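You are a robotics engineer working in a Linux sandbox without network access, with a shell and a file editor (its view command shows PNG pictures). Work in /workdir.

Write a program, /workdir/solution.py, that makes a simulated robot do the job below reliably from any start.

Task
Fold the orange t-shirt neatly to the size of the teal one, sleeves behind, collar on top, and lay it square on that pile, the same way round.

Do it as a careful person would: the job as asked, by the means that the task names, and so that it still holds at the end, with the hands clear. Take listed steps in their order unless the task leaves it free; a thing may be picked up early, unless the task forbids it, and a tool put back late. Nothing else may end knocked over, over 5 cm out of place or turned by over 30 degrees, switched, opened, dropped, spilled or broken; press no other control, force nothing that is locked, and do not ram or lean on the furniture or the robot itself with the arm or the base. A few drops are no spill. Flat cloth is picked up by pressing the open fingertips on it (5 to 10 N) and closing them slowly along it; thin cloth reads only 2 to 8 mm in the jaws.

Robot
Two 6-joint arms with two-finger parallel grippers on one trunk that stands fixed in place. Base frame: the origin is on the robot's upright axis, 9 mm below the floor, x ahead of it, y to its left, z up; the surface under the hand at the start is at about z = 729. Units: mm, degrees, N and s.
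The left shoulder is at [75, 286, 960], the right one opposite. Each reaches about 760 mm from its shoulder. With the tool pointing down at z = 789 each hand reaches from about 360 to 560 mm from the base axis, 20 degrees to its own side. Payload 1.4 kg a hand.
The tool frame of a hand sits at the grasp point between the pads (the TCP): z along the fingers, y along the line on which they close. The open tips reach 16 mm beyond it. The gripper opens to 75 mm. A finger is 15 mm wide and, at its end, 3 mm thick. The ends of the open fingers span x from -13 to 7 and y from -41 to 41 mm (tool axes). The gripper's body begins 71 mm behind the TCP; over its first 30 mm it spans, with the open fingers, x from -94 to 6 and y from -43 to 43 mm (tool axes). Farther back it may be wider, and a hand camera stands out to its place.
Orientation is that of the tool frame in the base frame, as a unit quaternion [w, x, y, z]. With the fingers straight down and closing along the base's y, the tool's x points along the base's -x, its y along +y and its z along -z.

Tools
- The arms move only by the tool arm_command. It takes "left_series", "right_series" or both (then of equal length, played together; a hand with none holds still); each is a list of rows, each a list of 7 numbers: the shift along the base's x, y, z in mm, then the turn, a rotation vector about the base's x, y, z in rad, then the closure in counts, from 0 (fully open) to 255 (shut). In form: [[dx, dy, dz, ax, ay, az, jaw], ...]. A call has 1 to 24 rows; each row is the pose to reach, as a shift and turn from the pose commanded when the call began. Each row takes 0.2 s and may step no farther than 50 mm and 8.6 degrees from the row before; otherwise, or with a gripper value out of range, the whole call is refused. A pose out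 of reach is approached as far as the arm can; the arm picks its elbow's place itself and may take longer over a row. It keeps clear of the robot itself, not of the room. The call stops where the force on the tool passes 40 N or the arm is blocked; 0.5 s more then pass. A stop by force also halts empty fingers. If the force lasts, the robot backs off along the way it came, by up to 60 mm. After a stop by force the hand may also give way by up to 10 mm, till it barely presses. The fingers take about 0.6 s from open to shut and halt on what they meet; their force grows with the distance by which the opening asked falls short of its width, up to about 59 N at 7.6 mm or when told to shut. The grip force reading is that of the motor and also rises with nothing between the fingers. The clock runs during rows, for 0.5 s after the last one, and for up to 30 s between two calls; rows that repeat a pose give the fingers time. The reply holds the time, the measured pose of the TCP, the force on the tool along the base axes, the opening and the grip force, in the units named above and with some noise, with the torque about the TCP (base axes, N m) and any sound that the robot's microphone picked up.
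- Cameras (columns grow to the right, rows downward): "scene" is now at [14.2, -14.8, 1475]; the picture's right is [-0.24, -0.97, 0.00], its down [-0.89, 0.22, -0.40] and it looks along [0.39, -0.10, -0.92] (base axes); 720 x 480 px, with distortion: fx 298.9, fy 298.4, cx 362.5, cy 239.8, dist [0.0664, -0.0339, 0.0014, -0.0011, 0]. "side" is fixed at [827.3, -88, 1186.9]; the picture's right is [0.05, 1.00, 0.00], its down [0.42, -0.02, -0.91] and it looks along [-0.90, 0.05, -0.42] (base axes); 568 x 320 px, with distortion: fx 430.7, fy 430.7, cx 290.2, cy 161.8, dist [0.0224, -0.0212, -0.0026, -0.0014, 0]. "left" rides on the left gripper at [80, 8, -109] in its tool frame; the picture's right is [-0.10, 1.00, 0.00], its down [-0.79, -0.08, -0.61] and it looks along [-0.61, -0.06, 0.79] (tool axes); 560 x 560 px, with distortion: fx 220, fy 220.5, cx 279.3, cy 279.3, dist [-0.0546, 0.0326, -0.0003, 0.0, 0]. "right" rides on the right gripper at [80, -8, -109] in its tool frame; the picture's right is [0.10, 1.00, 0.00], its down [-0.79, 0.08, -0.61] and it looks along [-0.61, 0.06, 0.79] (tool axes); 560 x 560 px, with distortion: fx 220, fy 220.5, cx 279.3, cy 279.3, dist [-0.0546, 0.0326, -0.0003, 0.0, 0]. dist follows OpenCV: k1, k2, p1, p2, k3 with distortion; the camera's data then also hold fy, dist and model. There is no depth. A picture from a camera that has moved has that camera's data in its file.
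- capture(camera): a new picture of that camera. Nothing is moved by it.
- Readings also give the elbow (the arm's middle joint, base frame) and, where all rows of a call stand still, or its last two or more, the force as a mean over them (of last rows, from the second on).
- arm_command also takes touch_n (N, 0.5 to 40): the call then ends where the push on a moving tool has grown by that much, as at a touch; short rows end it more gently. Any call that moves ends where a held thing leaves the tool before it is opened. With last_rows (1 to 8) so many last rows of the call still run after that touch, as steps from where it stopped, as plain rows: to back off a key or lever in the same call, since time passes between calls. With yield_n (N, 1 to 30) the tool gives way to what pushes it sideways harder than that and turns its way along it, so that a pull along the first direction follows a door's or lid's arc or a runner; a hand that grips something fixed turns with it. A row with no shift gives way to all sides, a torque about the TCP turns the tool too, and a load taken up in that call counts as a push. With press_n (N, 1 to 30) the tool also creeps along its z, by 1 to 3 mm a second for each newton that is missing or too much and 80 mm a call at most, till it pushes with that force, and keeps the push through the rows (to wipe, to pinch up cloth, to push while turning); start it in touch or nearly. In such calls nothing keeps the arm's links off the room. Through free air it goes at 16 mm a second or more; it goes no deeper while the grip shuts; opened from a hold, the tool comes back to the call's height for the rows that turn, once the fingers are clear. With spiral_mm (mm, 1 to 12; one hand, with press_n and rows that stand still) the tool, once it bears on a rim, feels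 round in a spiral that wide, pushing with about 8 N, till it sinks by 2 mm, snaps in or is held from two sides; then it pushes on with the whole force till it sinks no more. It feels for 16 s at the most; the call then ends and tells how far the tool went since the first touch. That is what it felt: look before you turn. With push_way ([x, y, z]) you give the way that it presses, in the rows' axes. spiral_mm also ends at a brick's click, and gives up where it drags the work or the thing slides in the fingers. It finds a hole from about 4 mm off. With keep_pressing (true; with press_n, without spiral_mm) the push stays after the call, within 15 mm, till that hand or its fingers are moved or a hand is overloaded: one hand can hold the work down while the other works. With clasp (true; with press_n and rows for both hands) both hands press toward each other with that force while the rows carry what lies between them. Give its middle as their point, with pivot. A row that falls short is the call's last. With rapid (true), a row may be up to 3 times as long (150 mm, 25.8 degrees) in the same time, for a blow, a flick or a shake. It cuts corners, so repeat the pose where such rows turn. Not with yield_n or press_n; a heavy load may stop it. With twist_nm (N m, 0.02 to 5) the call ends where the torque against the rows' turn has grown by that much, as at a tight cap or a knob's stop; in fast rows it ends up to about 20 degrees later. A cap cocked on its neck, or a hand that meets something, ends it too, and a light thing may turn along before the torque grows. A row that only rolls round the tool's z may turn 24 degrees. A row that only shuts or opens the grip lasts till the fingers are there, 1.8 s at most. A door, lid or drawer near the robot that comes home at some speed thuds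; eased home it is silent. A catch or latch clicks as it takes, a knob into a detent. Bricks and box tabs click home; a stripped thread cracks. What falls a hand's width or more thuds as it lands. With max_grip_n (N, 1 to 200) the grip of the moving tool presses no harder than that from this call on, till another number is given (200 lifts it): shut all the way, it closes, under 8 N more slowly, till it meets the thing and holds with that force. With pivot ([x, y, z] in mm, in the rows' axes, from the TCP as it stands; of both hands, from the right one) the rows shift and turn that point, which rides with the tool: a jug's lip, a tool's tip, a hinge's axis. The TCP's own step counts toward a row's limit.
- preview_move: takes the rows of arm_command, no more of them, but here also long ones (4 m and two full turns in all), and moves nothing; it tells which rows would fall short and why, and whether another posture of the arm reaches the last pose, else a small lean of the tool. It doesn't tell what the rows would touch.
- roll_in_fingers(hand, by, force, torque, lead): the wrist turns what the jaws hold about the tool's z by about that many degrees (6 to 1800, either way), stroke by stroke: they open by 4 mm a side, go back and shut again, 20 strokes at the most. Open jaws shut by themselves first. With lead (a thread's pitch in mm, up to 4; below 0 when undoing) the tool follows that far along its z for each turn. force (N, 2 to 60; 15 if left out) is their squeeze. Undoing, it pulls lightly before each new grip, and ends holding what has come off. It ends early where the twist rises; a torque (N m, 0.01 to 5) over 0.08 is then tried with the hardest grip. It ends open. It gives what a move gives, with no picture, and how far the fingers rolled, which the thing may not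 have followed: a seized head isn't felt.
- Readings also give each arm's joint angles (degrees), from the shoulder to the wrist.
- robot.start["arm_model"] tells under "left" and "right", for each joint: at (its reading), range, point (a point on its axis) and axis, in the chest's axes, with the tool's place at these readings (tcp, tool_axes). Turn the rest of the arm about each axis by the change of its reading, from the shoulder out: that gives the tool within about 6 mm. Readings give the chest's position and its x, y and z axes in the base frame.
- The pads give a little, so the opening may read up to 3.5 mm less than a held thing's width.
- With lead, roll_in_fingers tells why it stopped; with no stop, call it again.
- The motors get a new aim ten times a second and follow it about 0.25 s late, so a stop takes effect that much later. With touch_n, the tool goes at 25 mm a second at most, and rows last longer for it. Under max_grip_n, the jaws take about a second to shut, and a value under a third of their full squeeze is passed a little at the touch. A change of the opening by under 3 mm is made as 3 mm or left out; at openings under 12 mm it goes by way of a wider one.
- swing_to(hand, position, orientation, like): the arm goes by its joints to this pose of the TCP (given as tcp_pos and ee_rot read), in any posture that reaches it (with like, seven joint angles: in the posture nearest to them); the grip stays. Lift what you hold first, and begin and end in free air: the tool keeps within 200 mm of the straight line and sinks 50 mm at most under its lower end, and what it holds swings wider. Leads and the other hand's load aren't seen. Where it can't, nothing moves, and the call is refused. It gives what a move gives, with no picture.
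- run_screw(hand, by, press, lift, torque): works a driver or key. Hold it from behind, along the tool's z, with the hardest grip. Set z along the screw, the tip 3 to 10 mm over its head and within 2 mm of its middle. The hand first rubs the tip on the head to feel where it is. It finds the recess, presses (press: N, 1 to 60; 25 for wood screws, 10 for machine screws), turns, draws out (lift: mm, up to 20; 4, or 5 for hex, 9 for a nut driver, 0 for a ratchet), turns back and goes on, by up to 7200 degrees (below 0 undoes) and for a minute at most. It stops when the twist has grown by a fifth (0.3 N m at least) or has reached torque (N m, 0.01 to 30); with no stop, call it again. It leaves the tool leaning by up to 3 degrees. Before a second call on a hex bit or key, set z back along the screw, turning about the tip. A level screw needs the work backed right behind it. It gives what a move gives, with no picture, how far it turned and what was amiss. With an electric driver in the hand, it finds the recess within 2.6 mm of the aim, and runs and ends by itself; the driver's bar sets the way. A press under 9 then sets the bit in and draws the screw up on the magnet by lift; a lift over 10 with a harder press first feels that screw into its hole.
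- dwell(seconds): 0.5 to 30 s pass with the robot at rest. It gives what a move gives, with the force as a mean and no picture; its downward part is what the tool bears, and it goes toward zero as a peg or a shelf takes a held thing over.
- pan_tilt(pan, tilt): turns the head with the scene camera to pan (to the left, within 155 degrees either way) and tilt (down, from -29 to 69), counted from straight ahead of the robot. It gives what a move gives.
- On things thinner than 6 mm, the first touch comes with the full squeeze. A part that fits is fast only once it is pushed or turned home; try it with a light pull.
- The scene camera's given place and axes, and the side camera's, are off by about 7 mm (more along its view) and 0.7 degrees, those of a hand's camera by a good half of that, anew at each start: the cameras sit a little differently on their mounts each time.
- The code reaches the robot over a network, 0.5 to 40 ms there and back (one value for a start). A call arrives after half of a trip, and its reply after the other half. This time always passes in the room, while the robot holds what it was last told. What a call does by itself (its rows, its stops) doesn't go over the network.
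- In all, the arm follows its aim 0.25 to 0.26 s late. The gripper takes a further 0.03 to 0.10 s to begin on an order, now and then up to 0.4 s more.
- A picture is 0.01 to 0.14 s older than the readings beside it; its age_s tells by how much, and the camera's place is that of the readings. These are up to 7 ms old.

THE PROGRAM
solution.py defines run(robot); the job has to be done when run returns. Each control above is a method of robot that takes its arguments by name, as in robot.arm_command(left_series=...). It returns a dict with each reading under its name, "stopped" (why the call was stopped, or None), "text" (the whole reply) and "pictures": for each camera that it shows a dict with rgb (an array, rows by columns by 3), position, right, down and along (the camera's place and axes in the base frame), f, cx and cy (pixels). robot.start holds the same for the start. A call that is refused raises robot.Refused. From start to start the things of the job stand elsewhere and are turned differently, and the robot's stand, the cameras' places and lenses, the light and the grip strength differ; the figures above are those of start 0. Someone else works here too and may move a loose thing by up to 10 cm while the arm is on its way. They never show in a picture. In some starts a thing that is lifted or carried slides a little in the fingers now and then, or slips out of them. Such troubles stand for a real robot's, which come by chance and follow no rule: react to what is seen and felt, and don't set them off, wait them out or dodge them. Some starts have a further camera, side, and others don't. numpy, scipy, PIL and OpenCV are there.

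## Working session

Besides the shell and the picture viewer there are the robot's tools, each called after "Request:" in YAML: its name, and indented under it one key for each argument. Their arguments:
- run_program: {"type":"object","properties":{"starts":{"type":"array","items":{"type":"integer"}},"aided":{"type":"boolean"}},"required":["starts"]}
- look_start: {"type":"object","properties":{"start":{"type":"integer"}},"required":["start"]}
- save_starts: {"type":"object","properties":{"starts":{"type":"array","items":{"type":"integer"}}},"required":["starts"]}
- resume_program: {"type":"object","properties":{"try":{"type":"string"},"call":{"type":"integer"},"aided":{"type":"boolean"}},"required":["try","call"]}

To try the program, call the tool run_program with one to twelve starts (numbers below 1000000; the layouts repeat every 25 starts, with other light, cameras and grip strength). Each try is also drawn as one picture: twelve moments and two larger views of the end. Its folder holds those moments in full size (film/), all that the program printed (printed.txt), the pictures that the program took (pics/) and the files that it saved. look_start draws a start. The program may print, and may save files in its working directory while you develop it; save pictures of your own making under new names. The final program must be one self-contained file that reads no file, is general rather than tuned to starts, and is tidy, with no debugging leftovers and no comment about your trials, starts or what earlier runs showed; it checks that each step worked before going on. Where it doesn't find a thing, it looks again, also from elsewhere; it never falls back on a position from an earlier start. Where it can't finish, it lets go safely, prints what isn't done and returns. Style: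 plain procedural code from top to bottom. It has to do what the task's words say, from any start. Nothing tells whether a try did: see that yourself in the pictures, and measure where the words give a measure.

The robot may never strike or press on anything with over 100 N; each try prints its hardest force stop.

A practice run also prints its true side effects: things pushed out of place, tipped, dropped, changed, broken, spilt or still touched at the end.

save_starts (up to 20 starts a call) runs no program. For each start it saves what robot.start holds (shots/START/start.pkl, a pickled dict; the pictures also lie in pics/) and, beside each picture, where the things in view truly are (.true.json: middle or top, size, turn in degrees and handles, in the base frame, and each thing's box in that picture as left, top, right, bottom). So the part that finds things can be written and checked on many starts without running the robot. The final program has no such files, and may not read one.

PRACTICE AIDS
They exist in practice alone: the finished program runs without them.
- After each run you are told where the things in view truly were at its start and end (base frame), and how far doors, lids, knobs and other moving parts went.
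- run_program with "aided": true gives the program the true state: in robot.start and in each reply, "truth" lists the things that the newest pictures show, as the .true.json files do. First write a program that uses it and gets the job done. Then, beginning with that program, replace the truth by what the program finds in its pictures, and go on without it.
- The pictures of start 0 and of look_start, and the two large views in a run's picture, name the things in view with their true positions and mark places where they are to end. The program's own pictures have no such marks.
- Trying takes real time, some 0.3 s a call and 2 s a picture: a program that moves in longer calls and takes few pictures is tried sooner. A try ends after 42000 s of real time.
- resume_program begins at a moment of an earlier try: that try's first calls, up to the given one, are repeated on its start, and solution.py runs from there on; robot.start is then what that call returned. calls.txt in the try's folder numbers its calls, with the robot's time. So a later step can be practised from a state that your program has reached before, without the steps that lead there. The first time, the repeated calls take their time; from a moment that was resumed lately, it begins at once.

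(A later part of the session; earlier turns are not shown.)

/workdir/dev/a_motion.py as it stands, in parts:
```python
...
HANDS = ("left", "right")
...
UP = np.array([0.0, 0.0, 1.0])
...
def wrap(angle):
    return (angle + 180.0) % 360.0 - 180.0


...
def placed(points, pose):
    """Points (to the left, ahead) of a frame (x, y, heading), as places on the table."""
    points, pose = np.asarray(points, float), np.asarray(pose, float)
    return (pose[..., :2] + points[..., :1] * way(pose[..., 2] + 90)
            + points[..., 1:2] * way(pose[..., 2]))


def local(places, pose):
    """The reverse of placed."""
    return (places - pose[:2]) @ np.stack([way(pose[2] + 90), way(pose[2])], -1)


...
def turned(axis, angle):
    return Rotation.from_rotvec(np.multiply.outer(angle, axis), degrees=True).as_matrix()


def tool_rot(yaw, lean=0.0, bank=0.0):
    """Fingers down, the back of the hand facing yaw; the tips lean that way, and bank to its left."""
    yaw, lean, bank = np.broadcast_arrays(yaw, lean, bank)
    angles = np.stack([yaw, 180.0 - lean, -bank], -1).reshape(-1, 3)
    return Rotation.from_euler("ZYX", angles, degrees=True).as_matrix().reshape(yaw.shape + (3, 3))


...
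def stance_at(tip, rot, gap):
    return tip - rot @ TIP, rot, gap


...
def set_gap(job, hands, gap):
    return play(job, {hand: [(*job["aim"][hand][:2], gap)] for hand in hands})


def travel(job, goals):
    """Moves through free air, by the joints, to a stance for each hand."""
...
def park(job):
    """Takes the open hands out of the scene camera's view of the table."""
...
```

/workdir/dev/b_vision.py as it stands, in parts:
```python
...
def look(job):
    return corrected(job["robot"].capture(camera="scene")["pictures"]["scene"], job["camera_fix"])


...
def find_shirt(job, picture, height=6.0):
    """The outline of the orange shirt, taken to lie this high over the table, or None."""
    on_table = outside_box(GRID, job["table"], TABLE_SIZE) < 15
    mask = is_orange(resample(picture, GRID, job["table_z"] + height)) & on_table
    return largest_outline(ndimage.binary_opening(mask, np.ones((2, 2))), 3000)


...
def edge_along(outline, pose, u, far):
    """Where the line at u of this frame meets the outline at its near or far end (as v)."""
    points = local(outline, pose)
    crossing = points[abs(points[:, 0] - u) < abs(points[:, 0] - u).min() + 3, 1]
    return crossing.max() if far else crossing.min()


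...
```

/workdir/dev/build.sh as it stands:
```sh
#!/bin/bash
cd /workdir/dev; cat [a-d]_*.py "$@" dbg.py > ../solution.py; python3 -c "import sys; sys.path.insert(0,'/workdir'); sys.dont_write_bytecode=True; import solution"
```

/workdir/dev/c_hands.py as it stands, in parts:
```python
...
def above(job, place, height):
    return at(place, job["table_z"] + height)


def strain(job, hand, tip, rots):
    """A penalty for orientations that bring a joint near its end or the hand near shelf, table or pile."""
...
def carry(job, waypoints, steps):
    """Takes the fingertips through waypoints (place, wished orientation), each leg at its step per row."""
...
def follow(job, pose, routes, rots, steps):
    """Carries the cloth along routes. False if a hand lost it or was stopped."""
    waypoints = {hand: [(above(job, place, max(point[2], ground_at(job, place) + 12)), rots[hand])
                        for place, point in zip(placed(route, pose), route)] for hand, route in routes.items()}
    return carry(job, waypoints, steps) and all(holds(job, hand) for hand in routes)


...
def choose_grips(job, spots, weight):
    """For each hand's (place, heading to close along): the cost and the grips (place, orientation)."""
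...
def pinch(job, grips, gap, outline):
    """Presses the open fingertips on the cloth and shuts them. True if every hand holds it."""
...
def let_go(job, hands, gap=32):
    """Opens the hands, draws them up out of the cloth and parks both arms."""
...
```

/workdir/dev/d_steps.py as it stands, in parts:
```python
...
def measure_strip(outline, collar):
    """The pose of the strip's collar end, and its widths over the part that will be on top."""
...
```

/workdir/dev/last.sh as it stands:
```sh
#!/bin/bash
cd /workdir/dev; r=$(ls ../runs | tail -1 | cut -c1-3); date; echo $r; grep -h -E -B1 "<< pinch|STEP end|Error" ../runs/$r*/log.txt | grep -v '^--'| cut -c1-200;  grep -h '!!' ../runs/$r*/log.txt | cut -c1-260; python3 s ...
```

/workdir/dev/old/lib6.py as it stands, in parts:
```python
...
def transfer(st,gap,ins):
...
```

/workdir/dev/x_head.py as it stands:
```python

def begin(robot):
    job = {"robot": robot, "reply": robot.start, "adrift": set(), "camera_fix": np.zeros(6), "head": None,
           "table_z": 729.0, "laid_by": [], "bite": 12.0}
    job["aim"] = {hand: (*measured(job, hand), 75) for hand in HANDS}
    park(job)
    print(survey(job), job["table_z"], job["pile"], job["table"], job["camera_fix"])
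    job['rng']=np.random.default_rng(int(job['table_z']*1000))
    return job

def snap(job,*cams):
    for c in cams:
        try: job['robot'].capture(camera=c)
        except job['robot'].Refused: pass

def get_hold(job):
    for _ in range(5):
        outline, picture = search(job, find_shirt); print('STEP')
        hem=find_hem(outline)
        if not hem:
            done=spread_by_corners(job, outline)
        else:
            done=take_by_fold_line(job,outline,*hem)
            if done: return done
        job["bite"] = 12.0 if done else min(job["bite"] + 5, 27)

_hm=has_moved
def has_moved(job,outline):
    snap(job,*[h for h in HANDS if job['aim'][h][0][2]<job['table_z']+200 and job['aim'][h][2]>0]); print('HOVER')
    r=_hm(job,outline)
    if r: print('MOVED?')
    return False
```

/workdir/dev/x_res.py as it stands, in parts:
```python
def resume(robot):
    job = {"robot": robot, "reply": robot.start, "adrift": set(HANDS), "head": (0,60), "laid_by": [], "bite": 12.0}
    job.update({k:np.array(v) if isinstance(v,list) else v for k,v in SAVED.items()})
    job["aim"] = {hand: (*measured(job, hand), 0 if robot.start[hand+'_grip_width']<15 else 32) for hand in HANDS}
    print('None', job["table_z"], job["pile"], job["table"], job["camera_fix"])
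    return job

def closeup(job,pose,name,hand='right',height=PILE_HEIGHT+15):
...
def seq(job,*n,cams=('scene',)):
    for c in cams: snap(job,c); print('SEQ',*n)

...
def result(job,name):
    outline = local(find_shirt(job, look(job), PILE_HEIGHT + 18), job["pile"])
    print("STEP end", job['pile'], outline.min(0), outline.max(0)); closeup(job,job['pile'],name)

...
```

```bash
cd /workdir/dev && cat x_job.py lay.py seq.py && python3 -c "
import pickle,numpy as np
np.set_printoptions(precision=0,suppress=True)
L=pickle.load(open('layouts.pkl','rb'))
for k in sorted(L): print(k,L[k])
"
```

```text
SAVED={'table_z': 722.3015592621531, 'pile': [420.67, -387.86, 27.82], 'table': [477.86, -125.69, -2.0], 'camera_fix': [2.74, -0.81, -11.35, -0.03, -0.44, -0.39]}
from S import *
from common import start
L={}
for s in surveys():
    j={'table_z':s['table']}; j['pile']=find_pile(j,s['p']); j['table']=find_table(j,s['p']); L[s['n']]=j
for j in list(runs('016'))+list(runs('017'))+list(runs('018')): L[j['n']]={k:j[k] for k in('table_z','pile','table')}
for n in range(25):
    if n not in L:
        p=start(n)['pictures']['scene']; p={k:np.array(v) if isinstance(v,list) else v for k,v in p.items()}; j={'table_z':721.}; j['pile']=find_pile(j,p)
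        if j['pile'] is None:
            from common import truth
            t=truth(n).get('folded teal t-shirt')
            if not t: continue
            j['pile']=np.r_[t['centre'][:2],t['yaw']+90]
        j['table']=find_table(j,p); L[n]=j
pickle.dump(L,open('layouts.pkl','wb'))
"""seq.py RUNS [tags] [cols] [starts]: crops of the pictures tagged SEQ / CLOSE / STEP end"""
from S import *
tags=sys.argv[2].split(',') if len(sys.argv)>2 else ['SEQ','CLOSE','STEP end']; ims=[]; N=1500//(int(sys.argv[3]) if len(sys.argv)>3 else 5)
def crop(p,t=None):
    if t:
        P=np.array(t[0]+[t[1]]); c=(P.min(0)+P.max(0))/2; c[2]=(P[:,2].min()+t[3])/2; x,y=project(p,[c])[0]; s=p['f']*max(380,1.25*np.ptp(P,axis=0).max())/((c-p['position'])@p['along'])
        return cv2.warpAffine(p['rgb'],np.array([[N/s,0,N/2-N/s*x],[0,N/s,N/2-N/s*y]]),(N,N),flags=cv2.INTER_CUBIC)
    m=is_orange(p['rgb'].astype(float))&(p['rgb'][...,0]>1.22*p['rgb'][...,1])&(p['rgb'][...,0]>1.9*p['rgb'][...,2]); lab,n=ndimage.label(ndimage.binary_opening(m,np.ones((3,3))))
    if not n: return cv2.resize(p['rgb'],(N,N))
    y,x=np.nonzero(lab==1+np.argmax(np.bincount(lab.ravel())[1:])); s=max(np.ptp(x),np.ptp(y),90)*1.25
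    return cv2.warpAffine(p['rgb'],np.array([[N/s,0,N/2-N/s*(x.min()+x.max())/2],[0,N/s,N/2-N/s*(y.min()+y.max())/2]]),(N,N),flags=cv2.INTER_CUBIC)
for r in sys.argv[1].split(','):
  for j in runs(r):
    if len(sys.argv)>4 and j['n'] not in eval(sys.argv[4]): continue
    for c in j['caps']:
        for t in tags:
            l=tag(c,t)
            if not l: continue
            if t=='CLOSE' or t=='STEP end':
                v=nums(l); im=plan(pic(j,c),v[:3],(160,160),320/N,j['table_z']+(v[3] if t=='CLOSE' else 60)); q=lambda v:tuple((np.array(v)*N/320).astype(int).tolist())
                cv2.rectangle(im,q((160-92,160-111)),q((160+92,160+111)),(0,0,255)); ims.append(label(im,r+'/%d '%j['n']+l[:l.index('[')][5:]))
            elif t=='PLAN':
                v=nums(l); ims.append(label(plan(pic(j,c),v[:3],(235,235),470/N,j['table_z']+12),'%d '%j['n']+l[5:l.index('[')]))
            else: ims.append(label(crop(pic(j,c),c['truth']),'%d '%j['n']+l[:30]))
save('m.png',montage(ims,int(sys.argv[3]) if len(sys.argv)>3 else 5))
0 {'table_z': 727.5762550846687, 'pile': array([ 389., -474.,    1.]), 'table': array([468., -83.,  -1.])}
1 {'table_z': 726.9636589263251, 'pile': array([ 264., -281.,  -30.]), 'table': array([492., -85., -40.])}
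2 {'table_z': 725.9836935147333, 'pile': array([ 357., -205.,  -41.]), 'table': array([580.,   6., -39.])}
3 {'table_z': 722.3015592621531, 'pile': array([ 421., -388.,   28.]), 'table': array([ 478., -126.,   -2.])}
4 {'table_z': 722.4637766024997, 'pile': array([ 493., -518.,  -17.]), 'table': array([ 642., -142.,    3.])}
5 {'table_z': 723.1160414229195, 'pile': array([ 436., -363.,    9.]), 'table': array([590., -83.,   3.])}
6 {'table_z': 721.1788376040336, 'pile': array([ 368., -253.,  -29.]), 'table': array([632., -25., -40.])}
7 {'table_z': 719.5638384888831, 'pile': array([ 421., -334.,   24.]), 'table': array([538., -92.,  -3.])}
8 {'table_z': 718.0, 'pile': array([ 154., -408.,  -29.]), 'table': array([ 429., -209.,  -46.])}
9 {'table_z': 719.501514411236, 'pile': array([ 260., -184.,  -45.]), 'table': array([567., -76., -46.])}
10 {'table_z': 723.991652386096, 'pile': array([ 331., -461.,  -55.]), 'table': array([ 485., -320.,  -43.])}
11 {'table_z': 721.0, 'pile': array([ 314., -311.,  -14.]), 'table': array([677., -52., -40.])}
12 {'table_z': 720.0016925444119, 'pile': array([470., -75., -23.]), 'table': array([522., 155.,  -3.])}
13 {'table_z': 716.0, 'pile': array([ 216., -333.,  -12.]), 'table': array([ 488., -129.,  -45.])}
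14 {'table_z': 709.1762959275276, 'pile': array([ 446., -598.,   26.]), 'table': array([ 469., -222.,   -1.])}
15 {'table_z': 718.5657186010317, 'pile': array([ 510., -618.,   31.]), 'table': array([ 555., -268.,   -6.])}
16 {'table_z': 712.3952275094408, 'pile': array([678., -26.,  20.]), 'table': array([531., 174.,  40.])}
17 {'table_z': 714.2853709354267, 'pile': array([ 313., -202.,  -70.]), 'table': array([ 567., -113.,  -48.])}
18 {'table_z': 713.4512735263553, 'pile': array([ 451., -297.,  -30.]), 'table': array([518., -46.,  -6.])}
19 {'table_z': 720.2756090390372, 'pile': array([715., 159.,  34.]), 'table': array([544., 362.,  47.])}
20 {'table_z': 711.501519105722, 'pile': array([657.,  78.,  35.]), 'table': array([487., 236.,  51.])}
21 {'table_z': 709.2003767927639, 'pile': array([ 457., -171.,   -4.]), 'table': array([594., 188.,  -4.])}
22 {'table_z': 720.2018845679642, 'pile': array([ 493., -417.,   28.]), 'table': array([ 513., -193.,   -1.])}
23 {'table_z': 727.5889259783027, 'pile': array([ 463., -459.,  -20.]), 'table': array([ 639., -187.,    0.])}
24 {'table_z': 720.0, 'pile': array([ 262., -381.,  -35.]), 'table': array([ 442., -199.,  -43.])}
```

```bash
cd /workdir/dev
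cat > x_t.py <<'E'

def slide(job,hand,a,b):
    turn=wrap(b[2]-a[2]); S=np.linspace(0,1,7)
    places=[a[:2]+s*(b[:2]-a[:2]) for s in S]
    yaws=np.arange(-180,180,5.)
    cost=sum(strain(job,hand,above(job,p,4),tool_rot(yaws+s*turn)) for p,s in zip(places,S))+0.1*abs(wrap(2*(yaws+90-a[2])))
    y=yaws[cost.argmin()]; print('slide',cost.min(),y,turn)
    travel(job,{hand:stance_at(above(job,a[:2],120),tool_rot(y),75)})
    carry(job,{hand:[(above(job,a[:2],z),tool_rot(y)) for z in (40,4)]+[(above(job,p,4),tool_rot(y+s*turn)) for p,s in zip(places[1:],S[1:])]+[(above(job,b[:2],z),tool_rot(y+turn)) for z in (5,40,140)]},[40,10]+[15]*6+[1,18,50])
    park(job)

def packet(job,pose,h=15):
    o=find_shirt(job,look(job),h); best=None
    for a in pose[2]+np.arange(-30,31):
        q=local(o,np.r_[pose[:2],a]); s=np.ptp(q,axis=0)
        if best is None or s.prod()<best[0]: best=(s.prod(),np.r_[placed((q.min(0)+q.max(0))/2,np.r_[pose[:2],a]),a],s)
    print('PLAN p',best[1],best[2]); return o,best[1],best[2]

def run(robot):
    job=resume(robot); park(job)
    o=find_shirt(job,look(job),12); strip,w=measure_strip(o,90)
    U={'left':-62,'right':62}; Q={h:np.array([U[h],edge_along(o,strip,U[h],True)-20]) for h in HANDS}; print(Q)
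    cost,grips=choose_grips(job,{h:(placed(Q[h],strip),strip[2]) for h in HANDS},1.0); print(cost)
    if not pinch(job,grips,34,o): return
    R={h:grips[h][1] for h in HANDS}
    leg=[(-50,60),(-85,140),(-150,190),(-230,180),(-320,110),(-385,45),(-400,30)]
    follow(job,strip,{h:[(U[h],v,z) for v,z in leg] for h in HANDS},R,[30]*len(leg)); seq(job,'over',cams=('side',))
    set_gap(job,HANDS,20)
    follow(job,strip,{h:[(U[h],v,z) for v,z in [(-470,30),(-480,70)]] for h in HANDS},R,[15,25]); seq(job,'swept',cams=('side',))
    let_go(job, HANDS,20)
    pose=np.r_[placed([0,-340],strip),strip[2]+180]; o,pose,size=packet(job,pose); closeup(job,pose,'H4',height=20)
    pile=job['pile']; stage=np.r_[placed([245,0],pile),pile[2]]; h='right'
    slide(job,h,pose,stage)
    o,pose,size=packet(job,stage); closeup(job,pose,'slid',height=20)
    u=-size[0]/2+22
    cost,grips=choose_grips(job,{h:(placed([u,-10],pose),pose[2]+90)},1.0); print(cost)
    if not pinch(job,grips,60,o): return
    R={h:turned(UP,pile[2]-pose[2])@grips[h][1]}; seq(job,'pinched',cams=('side',))
    u0=local(grips[h][0],pile)[0]
    for leg in ([(u0-10,50),(u0-50,105)],[(40,115)],[(-40,100),(u-8,70),(u-10,58)]):
        follow(job,pile,{h:[(a,-10,z) for a,z in leg]},R,[20]*len(leg)); seq(job,leg[-1],cams=('side',))
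    let_go(job,[h],45); result(job,'T')
E
./build.sh x_head.py x_job.py x_res.py x_t.py
```

```text
(no output)
```

Request:
resume_program:
  try: "028_start3"
  call: 136
  aided: true

```text
start 3: the program ran to its end; ended at 256 s after 52 calls; force stops 0; side effects: none; picture: runs/031_start3/film.png
truly, at the start (base frame, mm): orange t-shirt middle [358.0, -102.0, 753.0], its own corners (two of the hem, then the upper outer ends) [[323.0, -113.0, 724.0], [369.0, -123.0, 724.0], [417.0, -171.0, 724.0], [329.0, -11.0, 724.0]], the middle of its top edge [415.0, -70.0, 724.0], 21% lying open; folded teal t-shirt middle [417.0, -384.0, 754.0], turned -63.0 degrees; folded blue t-shirt middle [413.0, -386.0, 733.0], turned -66.0 degrees
truly, at the end (base frame, mm): orange t-shirt middle [418.0, -405.0, 778.0], its own corners (two of the hem, then the upper outer ends) [[499.0, -360.0, 774.0], [514.0, -390.0, 780.0], [412.0, -335.0, 778.0], [438.0, -411.0, 770.0]], the middle of its top edge [507.0, -354.0, 774.0], 26% lying open; folded teal t-shirt middle [420.0, -389.0, 754.0], turned -61.0 degrees; folded blue t-shirt middle [413.0, -386.0, 733.0], turned -66.0 degrees
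```

```bash
cd /workdir/dev && ./last.sh "SEQ,PLAN,CLOSE,STEP end" 4; grep -h -E "PLAN|slide" ../runs/031*/log.txt
```

```text
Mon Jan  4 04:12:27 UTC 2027
031
#11 t196.6 arm_c n1 | l [480 196 741] F[-4  0  9] w2.5 | r [362 220 750] F[-2 -3  8] w4.7
<< pinch l [481. 194.] yaw-40 lean10 r [357. 204.] yaw0 lean40 True
#38 t242.4 arm_c n1 | r [ 351 -241  744] F[ 0  2 10] w6.8
<< pinch r [ 353. -245.] yaw20 lean0 True
#49 capture scene ([[499.0, -360.0, 774.0], [514.0, -390.0, 780.0], [412.0, -335.0, 778.0], [438.0, -411.0, 770.0]], [507.0, -354.0, 774.0], 0.26, 801.0)
STEP end [ 420.67 -387.86   27.82] [-115.03 -115.28] [ 86.57 109.85]
#12 t202.5 arm_c n22 | l [ 450 -167  760] F[ 4 -3  0] w2.5 | r [ 324 -144  779] F[-1  0  2] w2.2 !! right hand out of reach, approached as far as the arm can: row 22 (row 22: the arm would meet the robot's body; short by 22.0 mm and 8.0 degrees)
#15 t209.2 arm_c n7 | l [ 449 -182  770] F[-8 10  1] w20.5 | r [ 322 -148  776] F[0 1 1] w20.1 !! right hand out of reach, approached as far as the arm can: row 1 (row 1: the arm would meet the robot's body; short by 12.0 mm and 2.0 degrees)
#18 t210.8 arm_c n5 | l [ 441 -173  767] F[ 6 -7 -3] w20.5 | r [ 321 -149  776] F[1 1 0] w20.1 !! right hand out of reach, approached as far as the arm can: row 1 (row 1: the arm would meet the robot's body; short by 19.0 mm and 15.0 degrees)
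PLAN p [ 411.57 -101.68  252.84] [207.9  200.96]
slide 0.43233609243134197 -15.0 134.9816804621567
PLAN p [ 337.15 -170.89   19.82] [193.75 231.75]
```

View /workdir/tmp/m.png

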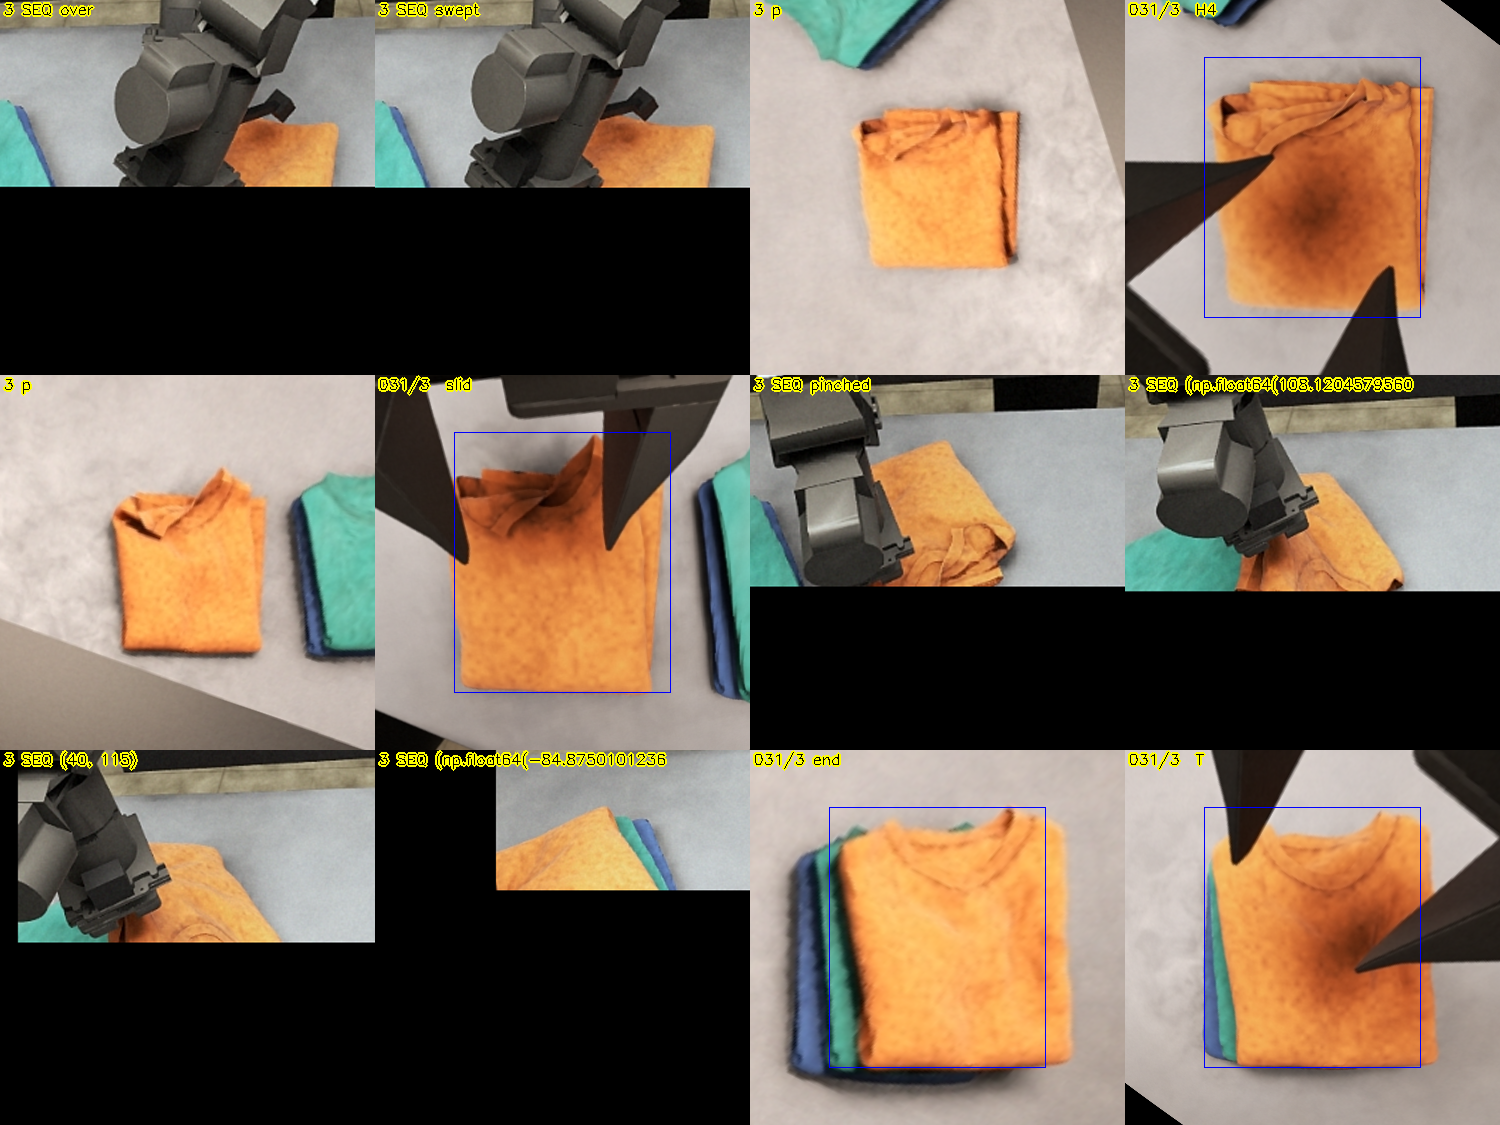

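```bash
cd /workdir/dev
python3 - <<'E'
s=open('x_t.py').read()
i=s.index('def run(robot)')
open('x_res.py','a').write(s[:i])
open('x_t.py','w').write('''
def run(robot):
    job=resume(robot); park(job)
    o=find_shirt(job,look(job),12); strip,w=measure_strip(o,90)
    goal=np.array(GOAL)
    slide(job,'left',np.r_[placed([0,-200],strip),strip[2]],goal)
    o=find_shirt(job,look(job),12); strip,w=measure_strip(o,goal[2]); print('PLAN slid',goal,strip,w)
    U=dict(zip(HANDS,(62,-62) if abs(goal[2])<90 else (-62,62))); Q={h:np.array([U[h],edge_along(o,strip,U[h],True)-20]) for h in HANDS}; print(Q)
    cost,grips=choose_grips(job,{h:(placed(Q[h],strip),strip[2]) for h in HANDS},1.0); print(cost)
    if not pinch(job,grips,34,o): return
    R={h:grips[h][1] for h in HANDS}
    leg=[(-50,60),(-85,140),(-150,190),(-230,180),(-320,110),(-385,45),(-400,30)]
    follow(job,strip,{h:[(U[h],v,z) for v,z in leg] for h in HANDS},R,[30]*len(leg)); seq(job,'over',cams=('side',))
    set_gap(job,HANDS,20)
    follow(job,strip,{h:[(U[h],v,z) for v,z in [(-450,30),(-455,70)]] for h in HANDS},R,[15,25]); seq(job,'swept',cams=('side',))
    let_go(job, HANDS,20)
    pose=np.r_[placed([0,-340],strip),strip[2]+180]; o,pose,size=packet(job,pose)
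''')
E
echo "GOAL=[455.,20,180]" > x_v.py; ./build.sh x_head.py x_job.py x_res.py x_v.py x_t.py
```

```text
(no output)
```

Request:
resume_program:
  try: "028_start3"
  call: 136
  aided: true

```text
start 3: the program ran to its end; ended at 226 s after 24 calls; force stops 0; side effects: none; picture: runs/032_start3/film.png
truly, at the start (base frame, mm): orange t-shirt middle [358.0, -102.0, 753.0], its own corners (two of the hem, then the upper outer ends) [[323.0, -113.0, 724.0], [369.0, -123.0, 724.0], [417.0, -171.0, 724.0], [329.0, -11.0, 724.0]], the middle of its top edge [415.0, -70.0, 724.0], 21% lying open; folded teal t-shirt middle [417.0, -384.0, 754.0], turned -63.0 degrees; folded blue t-shirt middle [413.0, -386.0, 733.0], turned -66.0 degrees
truly, at the end (base frame, mm): orange t-shirt middle [522.0, -108.0, 737.0], its own corners (two of the hem, then the upper outer ends) [[553.0, -179.0, 731.0], [550.0, -198.0, 737.0], [583.0, -102.0, 742.0], [567.0, -99.0, 733.0]], the middle of its top edge [572.0, -198.0, 732.0], 25% lying open; folded teal t-shirt middle [417.0, -384.0, 754.0], turned -63.0 degrees; folded blue t-shirt middle [413.0, -386.0, 733.0], turned -66.0 degrees
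```

```bash
cd /workdir/dev && echo "GOAL=[440.,20,0]" > x_v.py; ./build.sh x_head.py x_job.py x_res.py x_v.py x_t.py
```

```text
(no output)
```

Request:
resume_program:
  try: "028_start3"
  call: 136
  aided: true

```text
start 3: the program ran to its end; ended at 227 s after 26 calls; force stops 0; side effects: none; picture: runs/033_start3/film.png
truly, at the start (base frame, mm): orange t-shirt middle [358.0, -102.0, 753.0], its own corners (two of the hem, then the upper outer ends) [[323.0, -113.0, 724.0], [369.0, -123.0, 724.0], [417.0, -171.0, 724.0], [329.0, -11.0, 724.0]], the middle of its top edge [415.0, -70.0, 724.0], 21% lying open; folded teal t-shirt middle [417.0, -384.0, 754.0], turned -63.0 degrees; folded blue t-shirt middle [413.0, -386.0, 733.0], turned -66.0 degrees
truly, at the end (base frame, mm): orange t-shirt middle [404.0, -125.0, 738.0], its own corners (two of the hem, then the upper outer ends) [[376.0, -204.0, 732.0], [355.0, -189.0, 738.0], [402.0, -179.0, 738.0], [346.0, -110.0, 729.0]], the middle of its top edge [357.0, -132.0, 764.0], 25% lying open; folded teal t-shirt middle [417.0, -384.0, 754.0], turned -63.0 degrees; folded blue t-shirt middle [413.0, -386.0, 733.0], turned -66.0 degrees
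```

```bash
cd /workdir/dev; grep -h -E "PLAN|slide|<< pinch|!!" ../runs/03[23]*/log.txt | cut -c1-250; python3 seq.py 032,033 SEQ,PLAN 4
```

```text
slide 2.167613463219067 -15.0 94.16193268390464
PLAN slid [455.  20. 180.] [304.23 164.79 127.16] [175.6  171.98 168.4  166.81 172.41 176.81 174.39 171.21]
<< pinch l [376. 173.] yaw35 lean-25 r [277.  98.] yaw45 lean15 True
#16 t212.7 arm_c n21 | l [ 590 -108  768] F[-2  2  3] w5.3 | r [ 493 -194  769] F[-6 -1  1] w3.1 !! the right forearm leant on something, up to 5 N
PLAN p [ 523.54 -120.06  300.16] [192.04 218.42]
slide 0.1676639075686609 -5.0 -85.8383195378433
PLAN slid [440.  20.   0.] [575.53 176.35  55.49] [175.31 174.18 171.5  174.29 176.45 176.34 177.58 169.75]
<< pinch l [499. 175.] yaw-35 lean35 r [603. 106.] yaw35 lean45 True
#19 t219.9 arm_c n6 | l [ 288 -118  763] F[ 1 -3  0] w19.8 | r [ 387 -204  760] F[ 2  0 -1] w20.5 !! left hand out of reach, approached as far as the arm can: row 1 (row 1: the arm would meet the robot's body; short by 6.0 mm and 4.0 degrees)
PLAN p [ 402.97 -122.71  224.49] [219.56 202.14]
```

View /workdir/tmp/m.png

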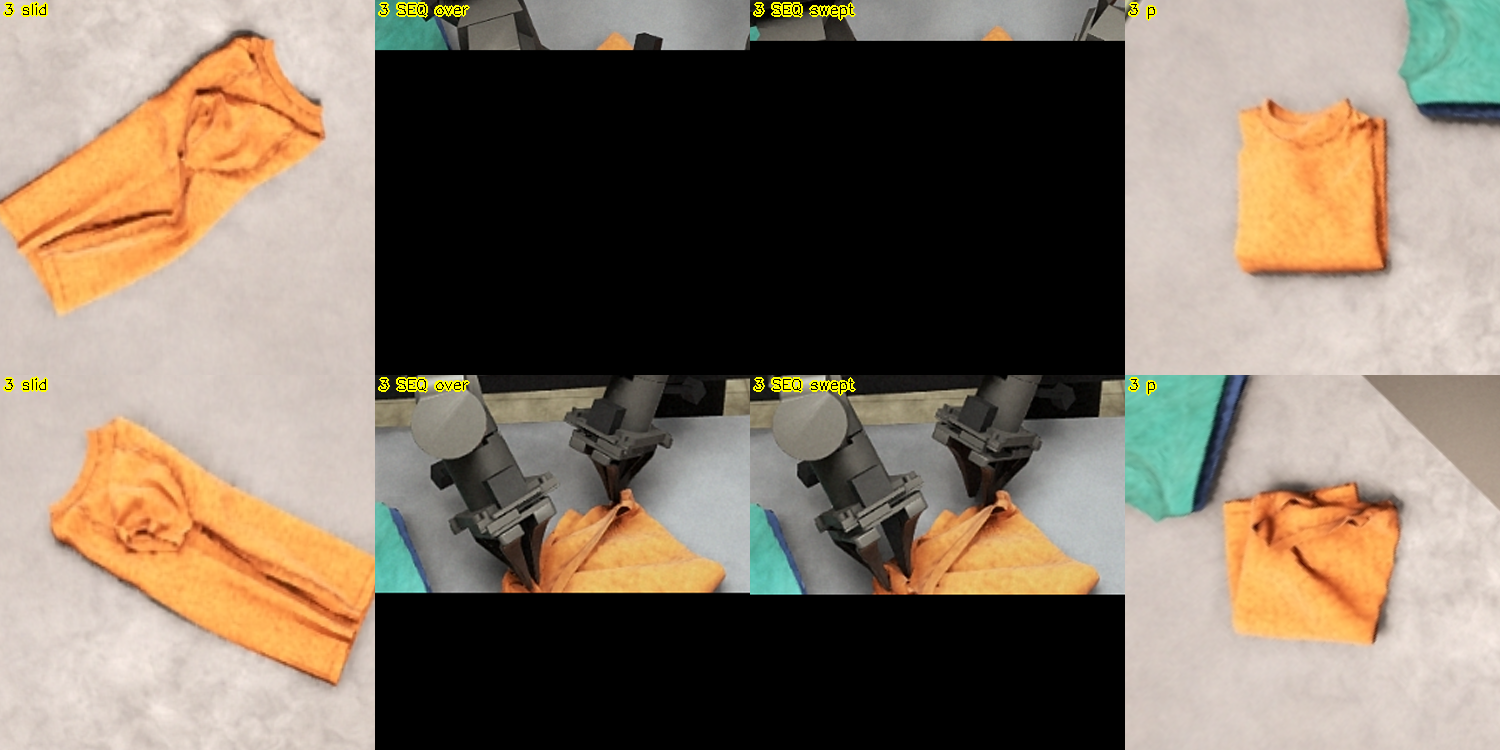

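```bash
cd /workdir/dev
sed -n 24,52p ../runs/031*/log.txt | cut -c1-150; cat S.py fake.py edit.py
```

```text
SEQ swept
#17 t209.9 arm_c n1 | l [ 448 -182  770] F[-3  4  1] w20.5 | r [ 322 -148  776] F[ 2  2 -2] w20.1
#18 t210.8 arm_c n5 | l [ 441 -173  767] F[ 6 -7 -3] w20.5 | r [ 321 -149  776] F[1 1 0] w20.1 !! right hand out of reach, approached as far as the ar
#19 t214.0 arm_c n13 | l [ 191  539 1009] F[3 3 2] w20.5 | r [ 188 -539  990] F[ 0  1 -2] w20.1
#20 t214.7 swing n0 | l [187 538 999] F[2 1 1] w20.5
#21 t215.4 swing n0 | r [ 187 -538  993] F[ 1 -2 -1] w20.1
#22 capture scene ([[381.0, -186.0, 733.0], [359.0, -179.0, 737.0], [468.0, -146.0, 735.0], [395.0, -109.0, 731.0]], [392.0, -157.0, 758.0], 0.25, 783
PLAN p [ 411.57 -101.68  252.84] [207.9  200.96]
#23 t218.1 arm_c n10 | r [ 384 -105  871] F[-3 -1  0] w74.7
#24 capture right ([[381.0, -186.0, 733.0], [359.0, -179.0, 737.0], [468.0, -146.0, 735.0], [395.0, -109.0, 731.0]], [392.0, -157.0, 758.0], 0.25, 783
CLOSE H4 [ 411.57 -101.68  252.84] 20
#25 t220.6 arm_c n10 | l [187 538 999] F[1 1 2] w20.5 | r [ 188 -539  995] F[ 2 -2  2] w74.7
slide 0.43233609243134197 -15.0 134.9816804621567
#26 t223.2 arm_c n9 | r [408 -98 860] F[0 1 0] w74.7
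#27 t228.7 arm_c n23 | r [ 307 -177  873] F[ 0  1 -2] w74.7
#28 t231.4 arm_c n10 | l [187 538 999] F[1 1 1] w20.5 | r [ 186 -539  992] F[-1  0 -2] w74.7
#29 capture scene ([[413.0, -145.0, 733.0], [419.0, -165.0, 734.0], [328.0, -99.0, 738.0], [343.0, -180.0, 729.0]], [395.0, -145.0, 759.0], 0.26, 767.
PLAN p [ 337.15 -170.89   19.82] [193.75 231.75]
#30 t233.8 arm_c n9 | r [ 346 -156  843] F[-4 -1  2] w74.7
#31 capture right ([[413.0, -145.0, 733.0], [419.0, -165.0, 734.0], [328.0, -99.0, 738.0], [343.0, -180.0, 729.0]], [395.0, -145.0, 759.0], 0.26, 767.
CLOSE slid [ 337.15 -170.89   19.82] 20
#32 t236.2 arm_c n9 | l [187 538 999] F[0 0 2] w20.5 | r [ 189 -539  995] F[2 1 1] w74.7
3.180000000000007
#33 t238.1 arm_c n7 | r [ 350 -246  872] F[-4  0  0] w59.5
#34 capture right ([[413.0, -145.0, 733.0], [419.0, -165.0, 734.0], [328.0, -99.0, 738.0], [343.0, -180.0, 729.0]], [395.0, -145.0, 759.0], 0.26, 767.
HOVER
#35 capture scene ([[413.0, -145.0, 733.0], [419.0, -165.0, 734.0], [328.0, -99.0, 738.0], [343.0, -180.0, 729.0]], [395.0, -145.0, 759.0], 0.26, 767.
<< has_moved False
#36 t239.4 arm_c n3 | r [ 353 -244  763] F[0 0 3] w59.5
import glob,pickle,json,sys
from common import montage,save,loadpic
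for f in sorted(glob.glob('/workdir/dev/[a-d]_*.py')): exec(compile(open(f).read(),f,'exec'))
np.set_printoptions(precision=1,suppress=True,linewidth=200)
def surveys():
    for d in sorted(glob.glob('/workdir/runs/015_*'),key=lambda d:int(d.split('start')[1])):
        s=pickle.load(open(d+'/survey.pkl','rb')); s['n']=int(d.split('start')[1]); s['T']={t['name']:t for t in s['truth']}
        s['table']=s['T']['orange t-shirt']['own_corners'][2][2]-1; s['p']=corrected(s['pic'],s['fix']); yield s
def upright(im,sc=1): return cv2.resize(np.ascontiguousarray(im.transpose(1,0,2)[::-1,::-1]).clip(0,255).astype(np.uint8),None,fx=sc,fy=sc,interpolation=cv2.INTER_AREA)
def cells(P): return np.round((np.asarray(P)-CORNER)/CELL).astype(np.int32)
def label(im,t): cv2.putText(im,str(t),(3,14),0,0.5,(255,255,0),3); cv2.putText(im,str(t),(3,14),0,0.5,(0,0,0),1); return im
import os
if os.path.exists('/workdir/tmp/m.png'): os.remove('/workdir/tmp/m.png')
import re
def runs(prefix):
    """parse logs: job (fix, table_z, pile, table), list of captures with the log lines following"""
    for d in sorted(glob.glob(f'/workdir/runs/{prefix}*'),key=lambda d:(d.split('_start')[0],int(d.split('start')[1]))):
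        if not os.path.exists(d+'/log.txt'): continue
        fs=[f for f in sorted(glob.glob(d+'/pics/*.png')) if not os.path.basename(f).startswith('000')]
        if not glob.glob(d+'/pics/000_*'): fs=fs[len(fs)-len(re.findall(r'^#\d+ capture',open(d+'/log.txt').read(),re.M)):]
        caps=[]; job={'n':int(d.split('start')[1]),'dir':d,'caps':caps,'camera_fix':np.zeros(6),'table_z':725.}
        for l in open(d+'/log.txt'):
            l=l.rstrip()
            if re.match(r'#\d+ capture',l):
                t=l.split(' ',3)[3] if len(l.split(' ',3))>3 else ''
                caps.append({'f':fs[len(caps)] if len(caps)<len(fs) else None,'truth':eval(t) if t.strip() else None,'lines':[],'call':int(l.split()[0][1:])})
            elif l.startswith(('None ','SURVEY ')):
                v=[float(x) for x in re.findall(r'-?\d+\.?\d*',l)]
                job.update(table_z=v[0],pile=np.array(v[1:4]),table=np.array(v[4:7]),camera_fix=np.array(v[7:13]))
            elif caps: caps[-1]['lines'].append(l)
        job['steps']=[c for c in caps if any(l.startswith('STEP') for l in c['lines'])]
        yield job
def pic(job,c): return corrected(loadpic(c['f']),job['camera_fix']) if 'scene' in c['f'] else loadpic(c['f'])
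def plan(p,pose,half,res,z):
    u=np.arange(half[0],-half[0],-res); v=np.arange(half[1],-half[1],-res)
    return resample(p,placed(np.dstack(np.meshgrid(u,v)),pose),z).clip(0,255).astype(np.uint8)
def box(pose,size): return placed(np.array([[1,1],[1,-1],[-1,-1],[-1,1]])*np.array(size)/2,pose)
def draw_layout(j,n,polys=(),res=5):
    im=np.full((int(1000/res),int(1500/res),3),255,np.uint8); px=lambda P:np.round(np.stack([750-np.asarray(P)[...,1],950-np.asarray(P)[...,0]],-1)/res).astype(np.int32)
    cv2.fillPoly(im,[px(box(j['table'],TABLE_SIZE))],(215,215,215)); cv2.fillPoly(im,[px(placed(FOLDED_SHAPE,j['pile']))],(40,190,180))
    cv2.polylines(im,[px(box([-50,0,0],(840,400)))],True,(0,0,0))
    for h in HANDS: cv2.circle(im,px(BASE[h][:2]).tolist(),int(620/res),(140,140,255))
    for P,c in polys: cv2.polylines(im,[px(P)],True,c,1,cv2.LINE_AA)
    return label(im,n)
def nums(l): return np.array([float(x) for x in re.findall(r'-?\d+\.?\d*',l[l.index('['):])])
def tag(c,t):
    for l in c['lines']:
        if l.startswith(t): return l
"""dry run: kinematic fake robot, replays pictures"""
import sys,pickle,glob,os,time; sys.path.insert(0,'/workdir'); sys.dont_write_bytecode=True
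import numpy as np, solution as s
from common import loadpic
from scipy.spatial.transform import Rotation
fs=sorted(glob.glob('/workdir/runs/014_start25/pics/*scene.png'))
class R:
    class Refused(Exception): pass
    def __init__(r):
        r.p={h:(np.array([270,s.SIDE[h]*120,980.]),s.tool_rot(0),75) for h in s.HANDS}; r.t=0; r.k=0; r.pics=[pickle.load(open('/workdir/runs/015_start0/survey.pkl','rb'))['pic']]+[loadpic(fs[i]) for i in (8,9,10,12)]; r.start=r.rep()
    def rep(r):
        d={'text':'clock','stopped':None,'clock':r.t}
        a,b=r.p['left'][0],r.p['right'][0]; ex=max(0,np.linalg.norm(a-b)-[450,300,390,999,999][r.k])*(r.p['left'][2]==0 and r.p['right'][2]==0)
        for h,(p,Rm,g) in r.p.items():
            x,y,z,w=Rotation.from_matrix(Rm).as_quat(); p=p-s.SIDE[h]*s.unit(a-b)*ex/2
            d.update({h+'_tcp_pos':[p[0],p[1],max(p[2],745)],h+'_ee_rot':[w,x,y,z],h+'_grip_width':max(g,2),h+'_wrist_force':[0,0,0]})
        return d
    def arm_command(r,rapid=False,**k):
        op=False
        for h in s.HANDS:
            if h+'_series' in k:
                rows=np.array(k[h+'_series']); p,Rm,g=r.p[h]; Rs=Rotation.from_rotvec(rows[:,3:6]).as_matrix()@Rm
                m=s.joint_room(h,p+rows[:,:3],Rs).min()
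                if m<0: print('LIMIT',h,m)
                r.p[h]=(p+rows[-1,:3],Rs[-1],75*(1-rows[-1,6]/255)); op|=g==0 and r.p[h][2]>0
        r.k=min(4,r.k+op); r.t+=.5+.2*len(rows); return r.rep()
    def swing_to(r,**k): return r.rep()
    def pan_tilt(r,**k): return r.rep()
    def dwell(r,**k): return r.rep()
    def capture(r,camera): return {'pictures':{camera:r.pics[r.k]}}
s.calibrate_camera=lambda *a:None
os.chdir('/workdir/tmp'); t=time.time(); s.run(R()); print('cpu',time.time()-t)
import re,glob
def replace_def(name,new):
    """replace a top-level function in whichever part holds it"""
    for f in sorted(glob.glob('/workdir/dev/[a-d]_*.py')):
        s=open(f).read(); m=re.search(r'^def %s\(.*?(?=^\S|\Z)'%name,s,re.S|re.M)
        if m:
            new=new.strip('\n'); tail='\n\n\n' if m.end()<len(s) else '\n'
            open(f,'w').write(s[:m.start()]+(new+tail if new else '')+s[m.end():]); return
    raise KeyError(name)
def sub(old,new):
    hits=[f for f in sorted(glob.glob('/workdir/dev/[a-d]_*.py')) for _ in range(open(f).read().count(old))]
    assert len(hits)==1,(len(hits),old)
    s=open(hits[0]).read(); open(hits[0],'w').write(s.replace(old,new))
```

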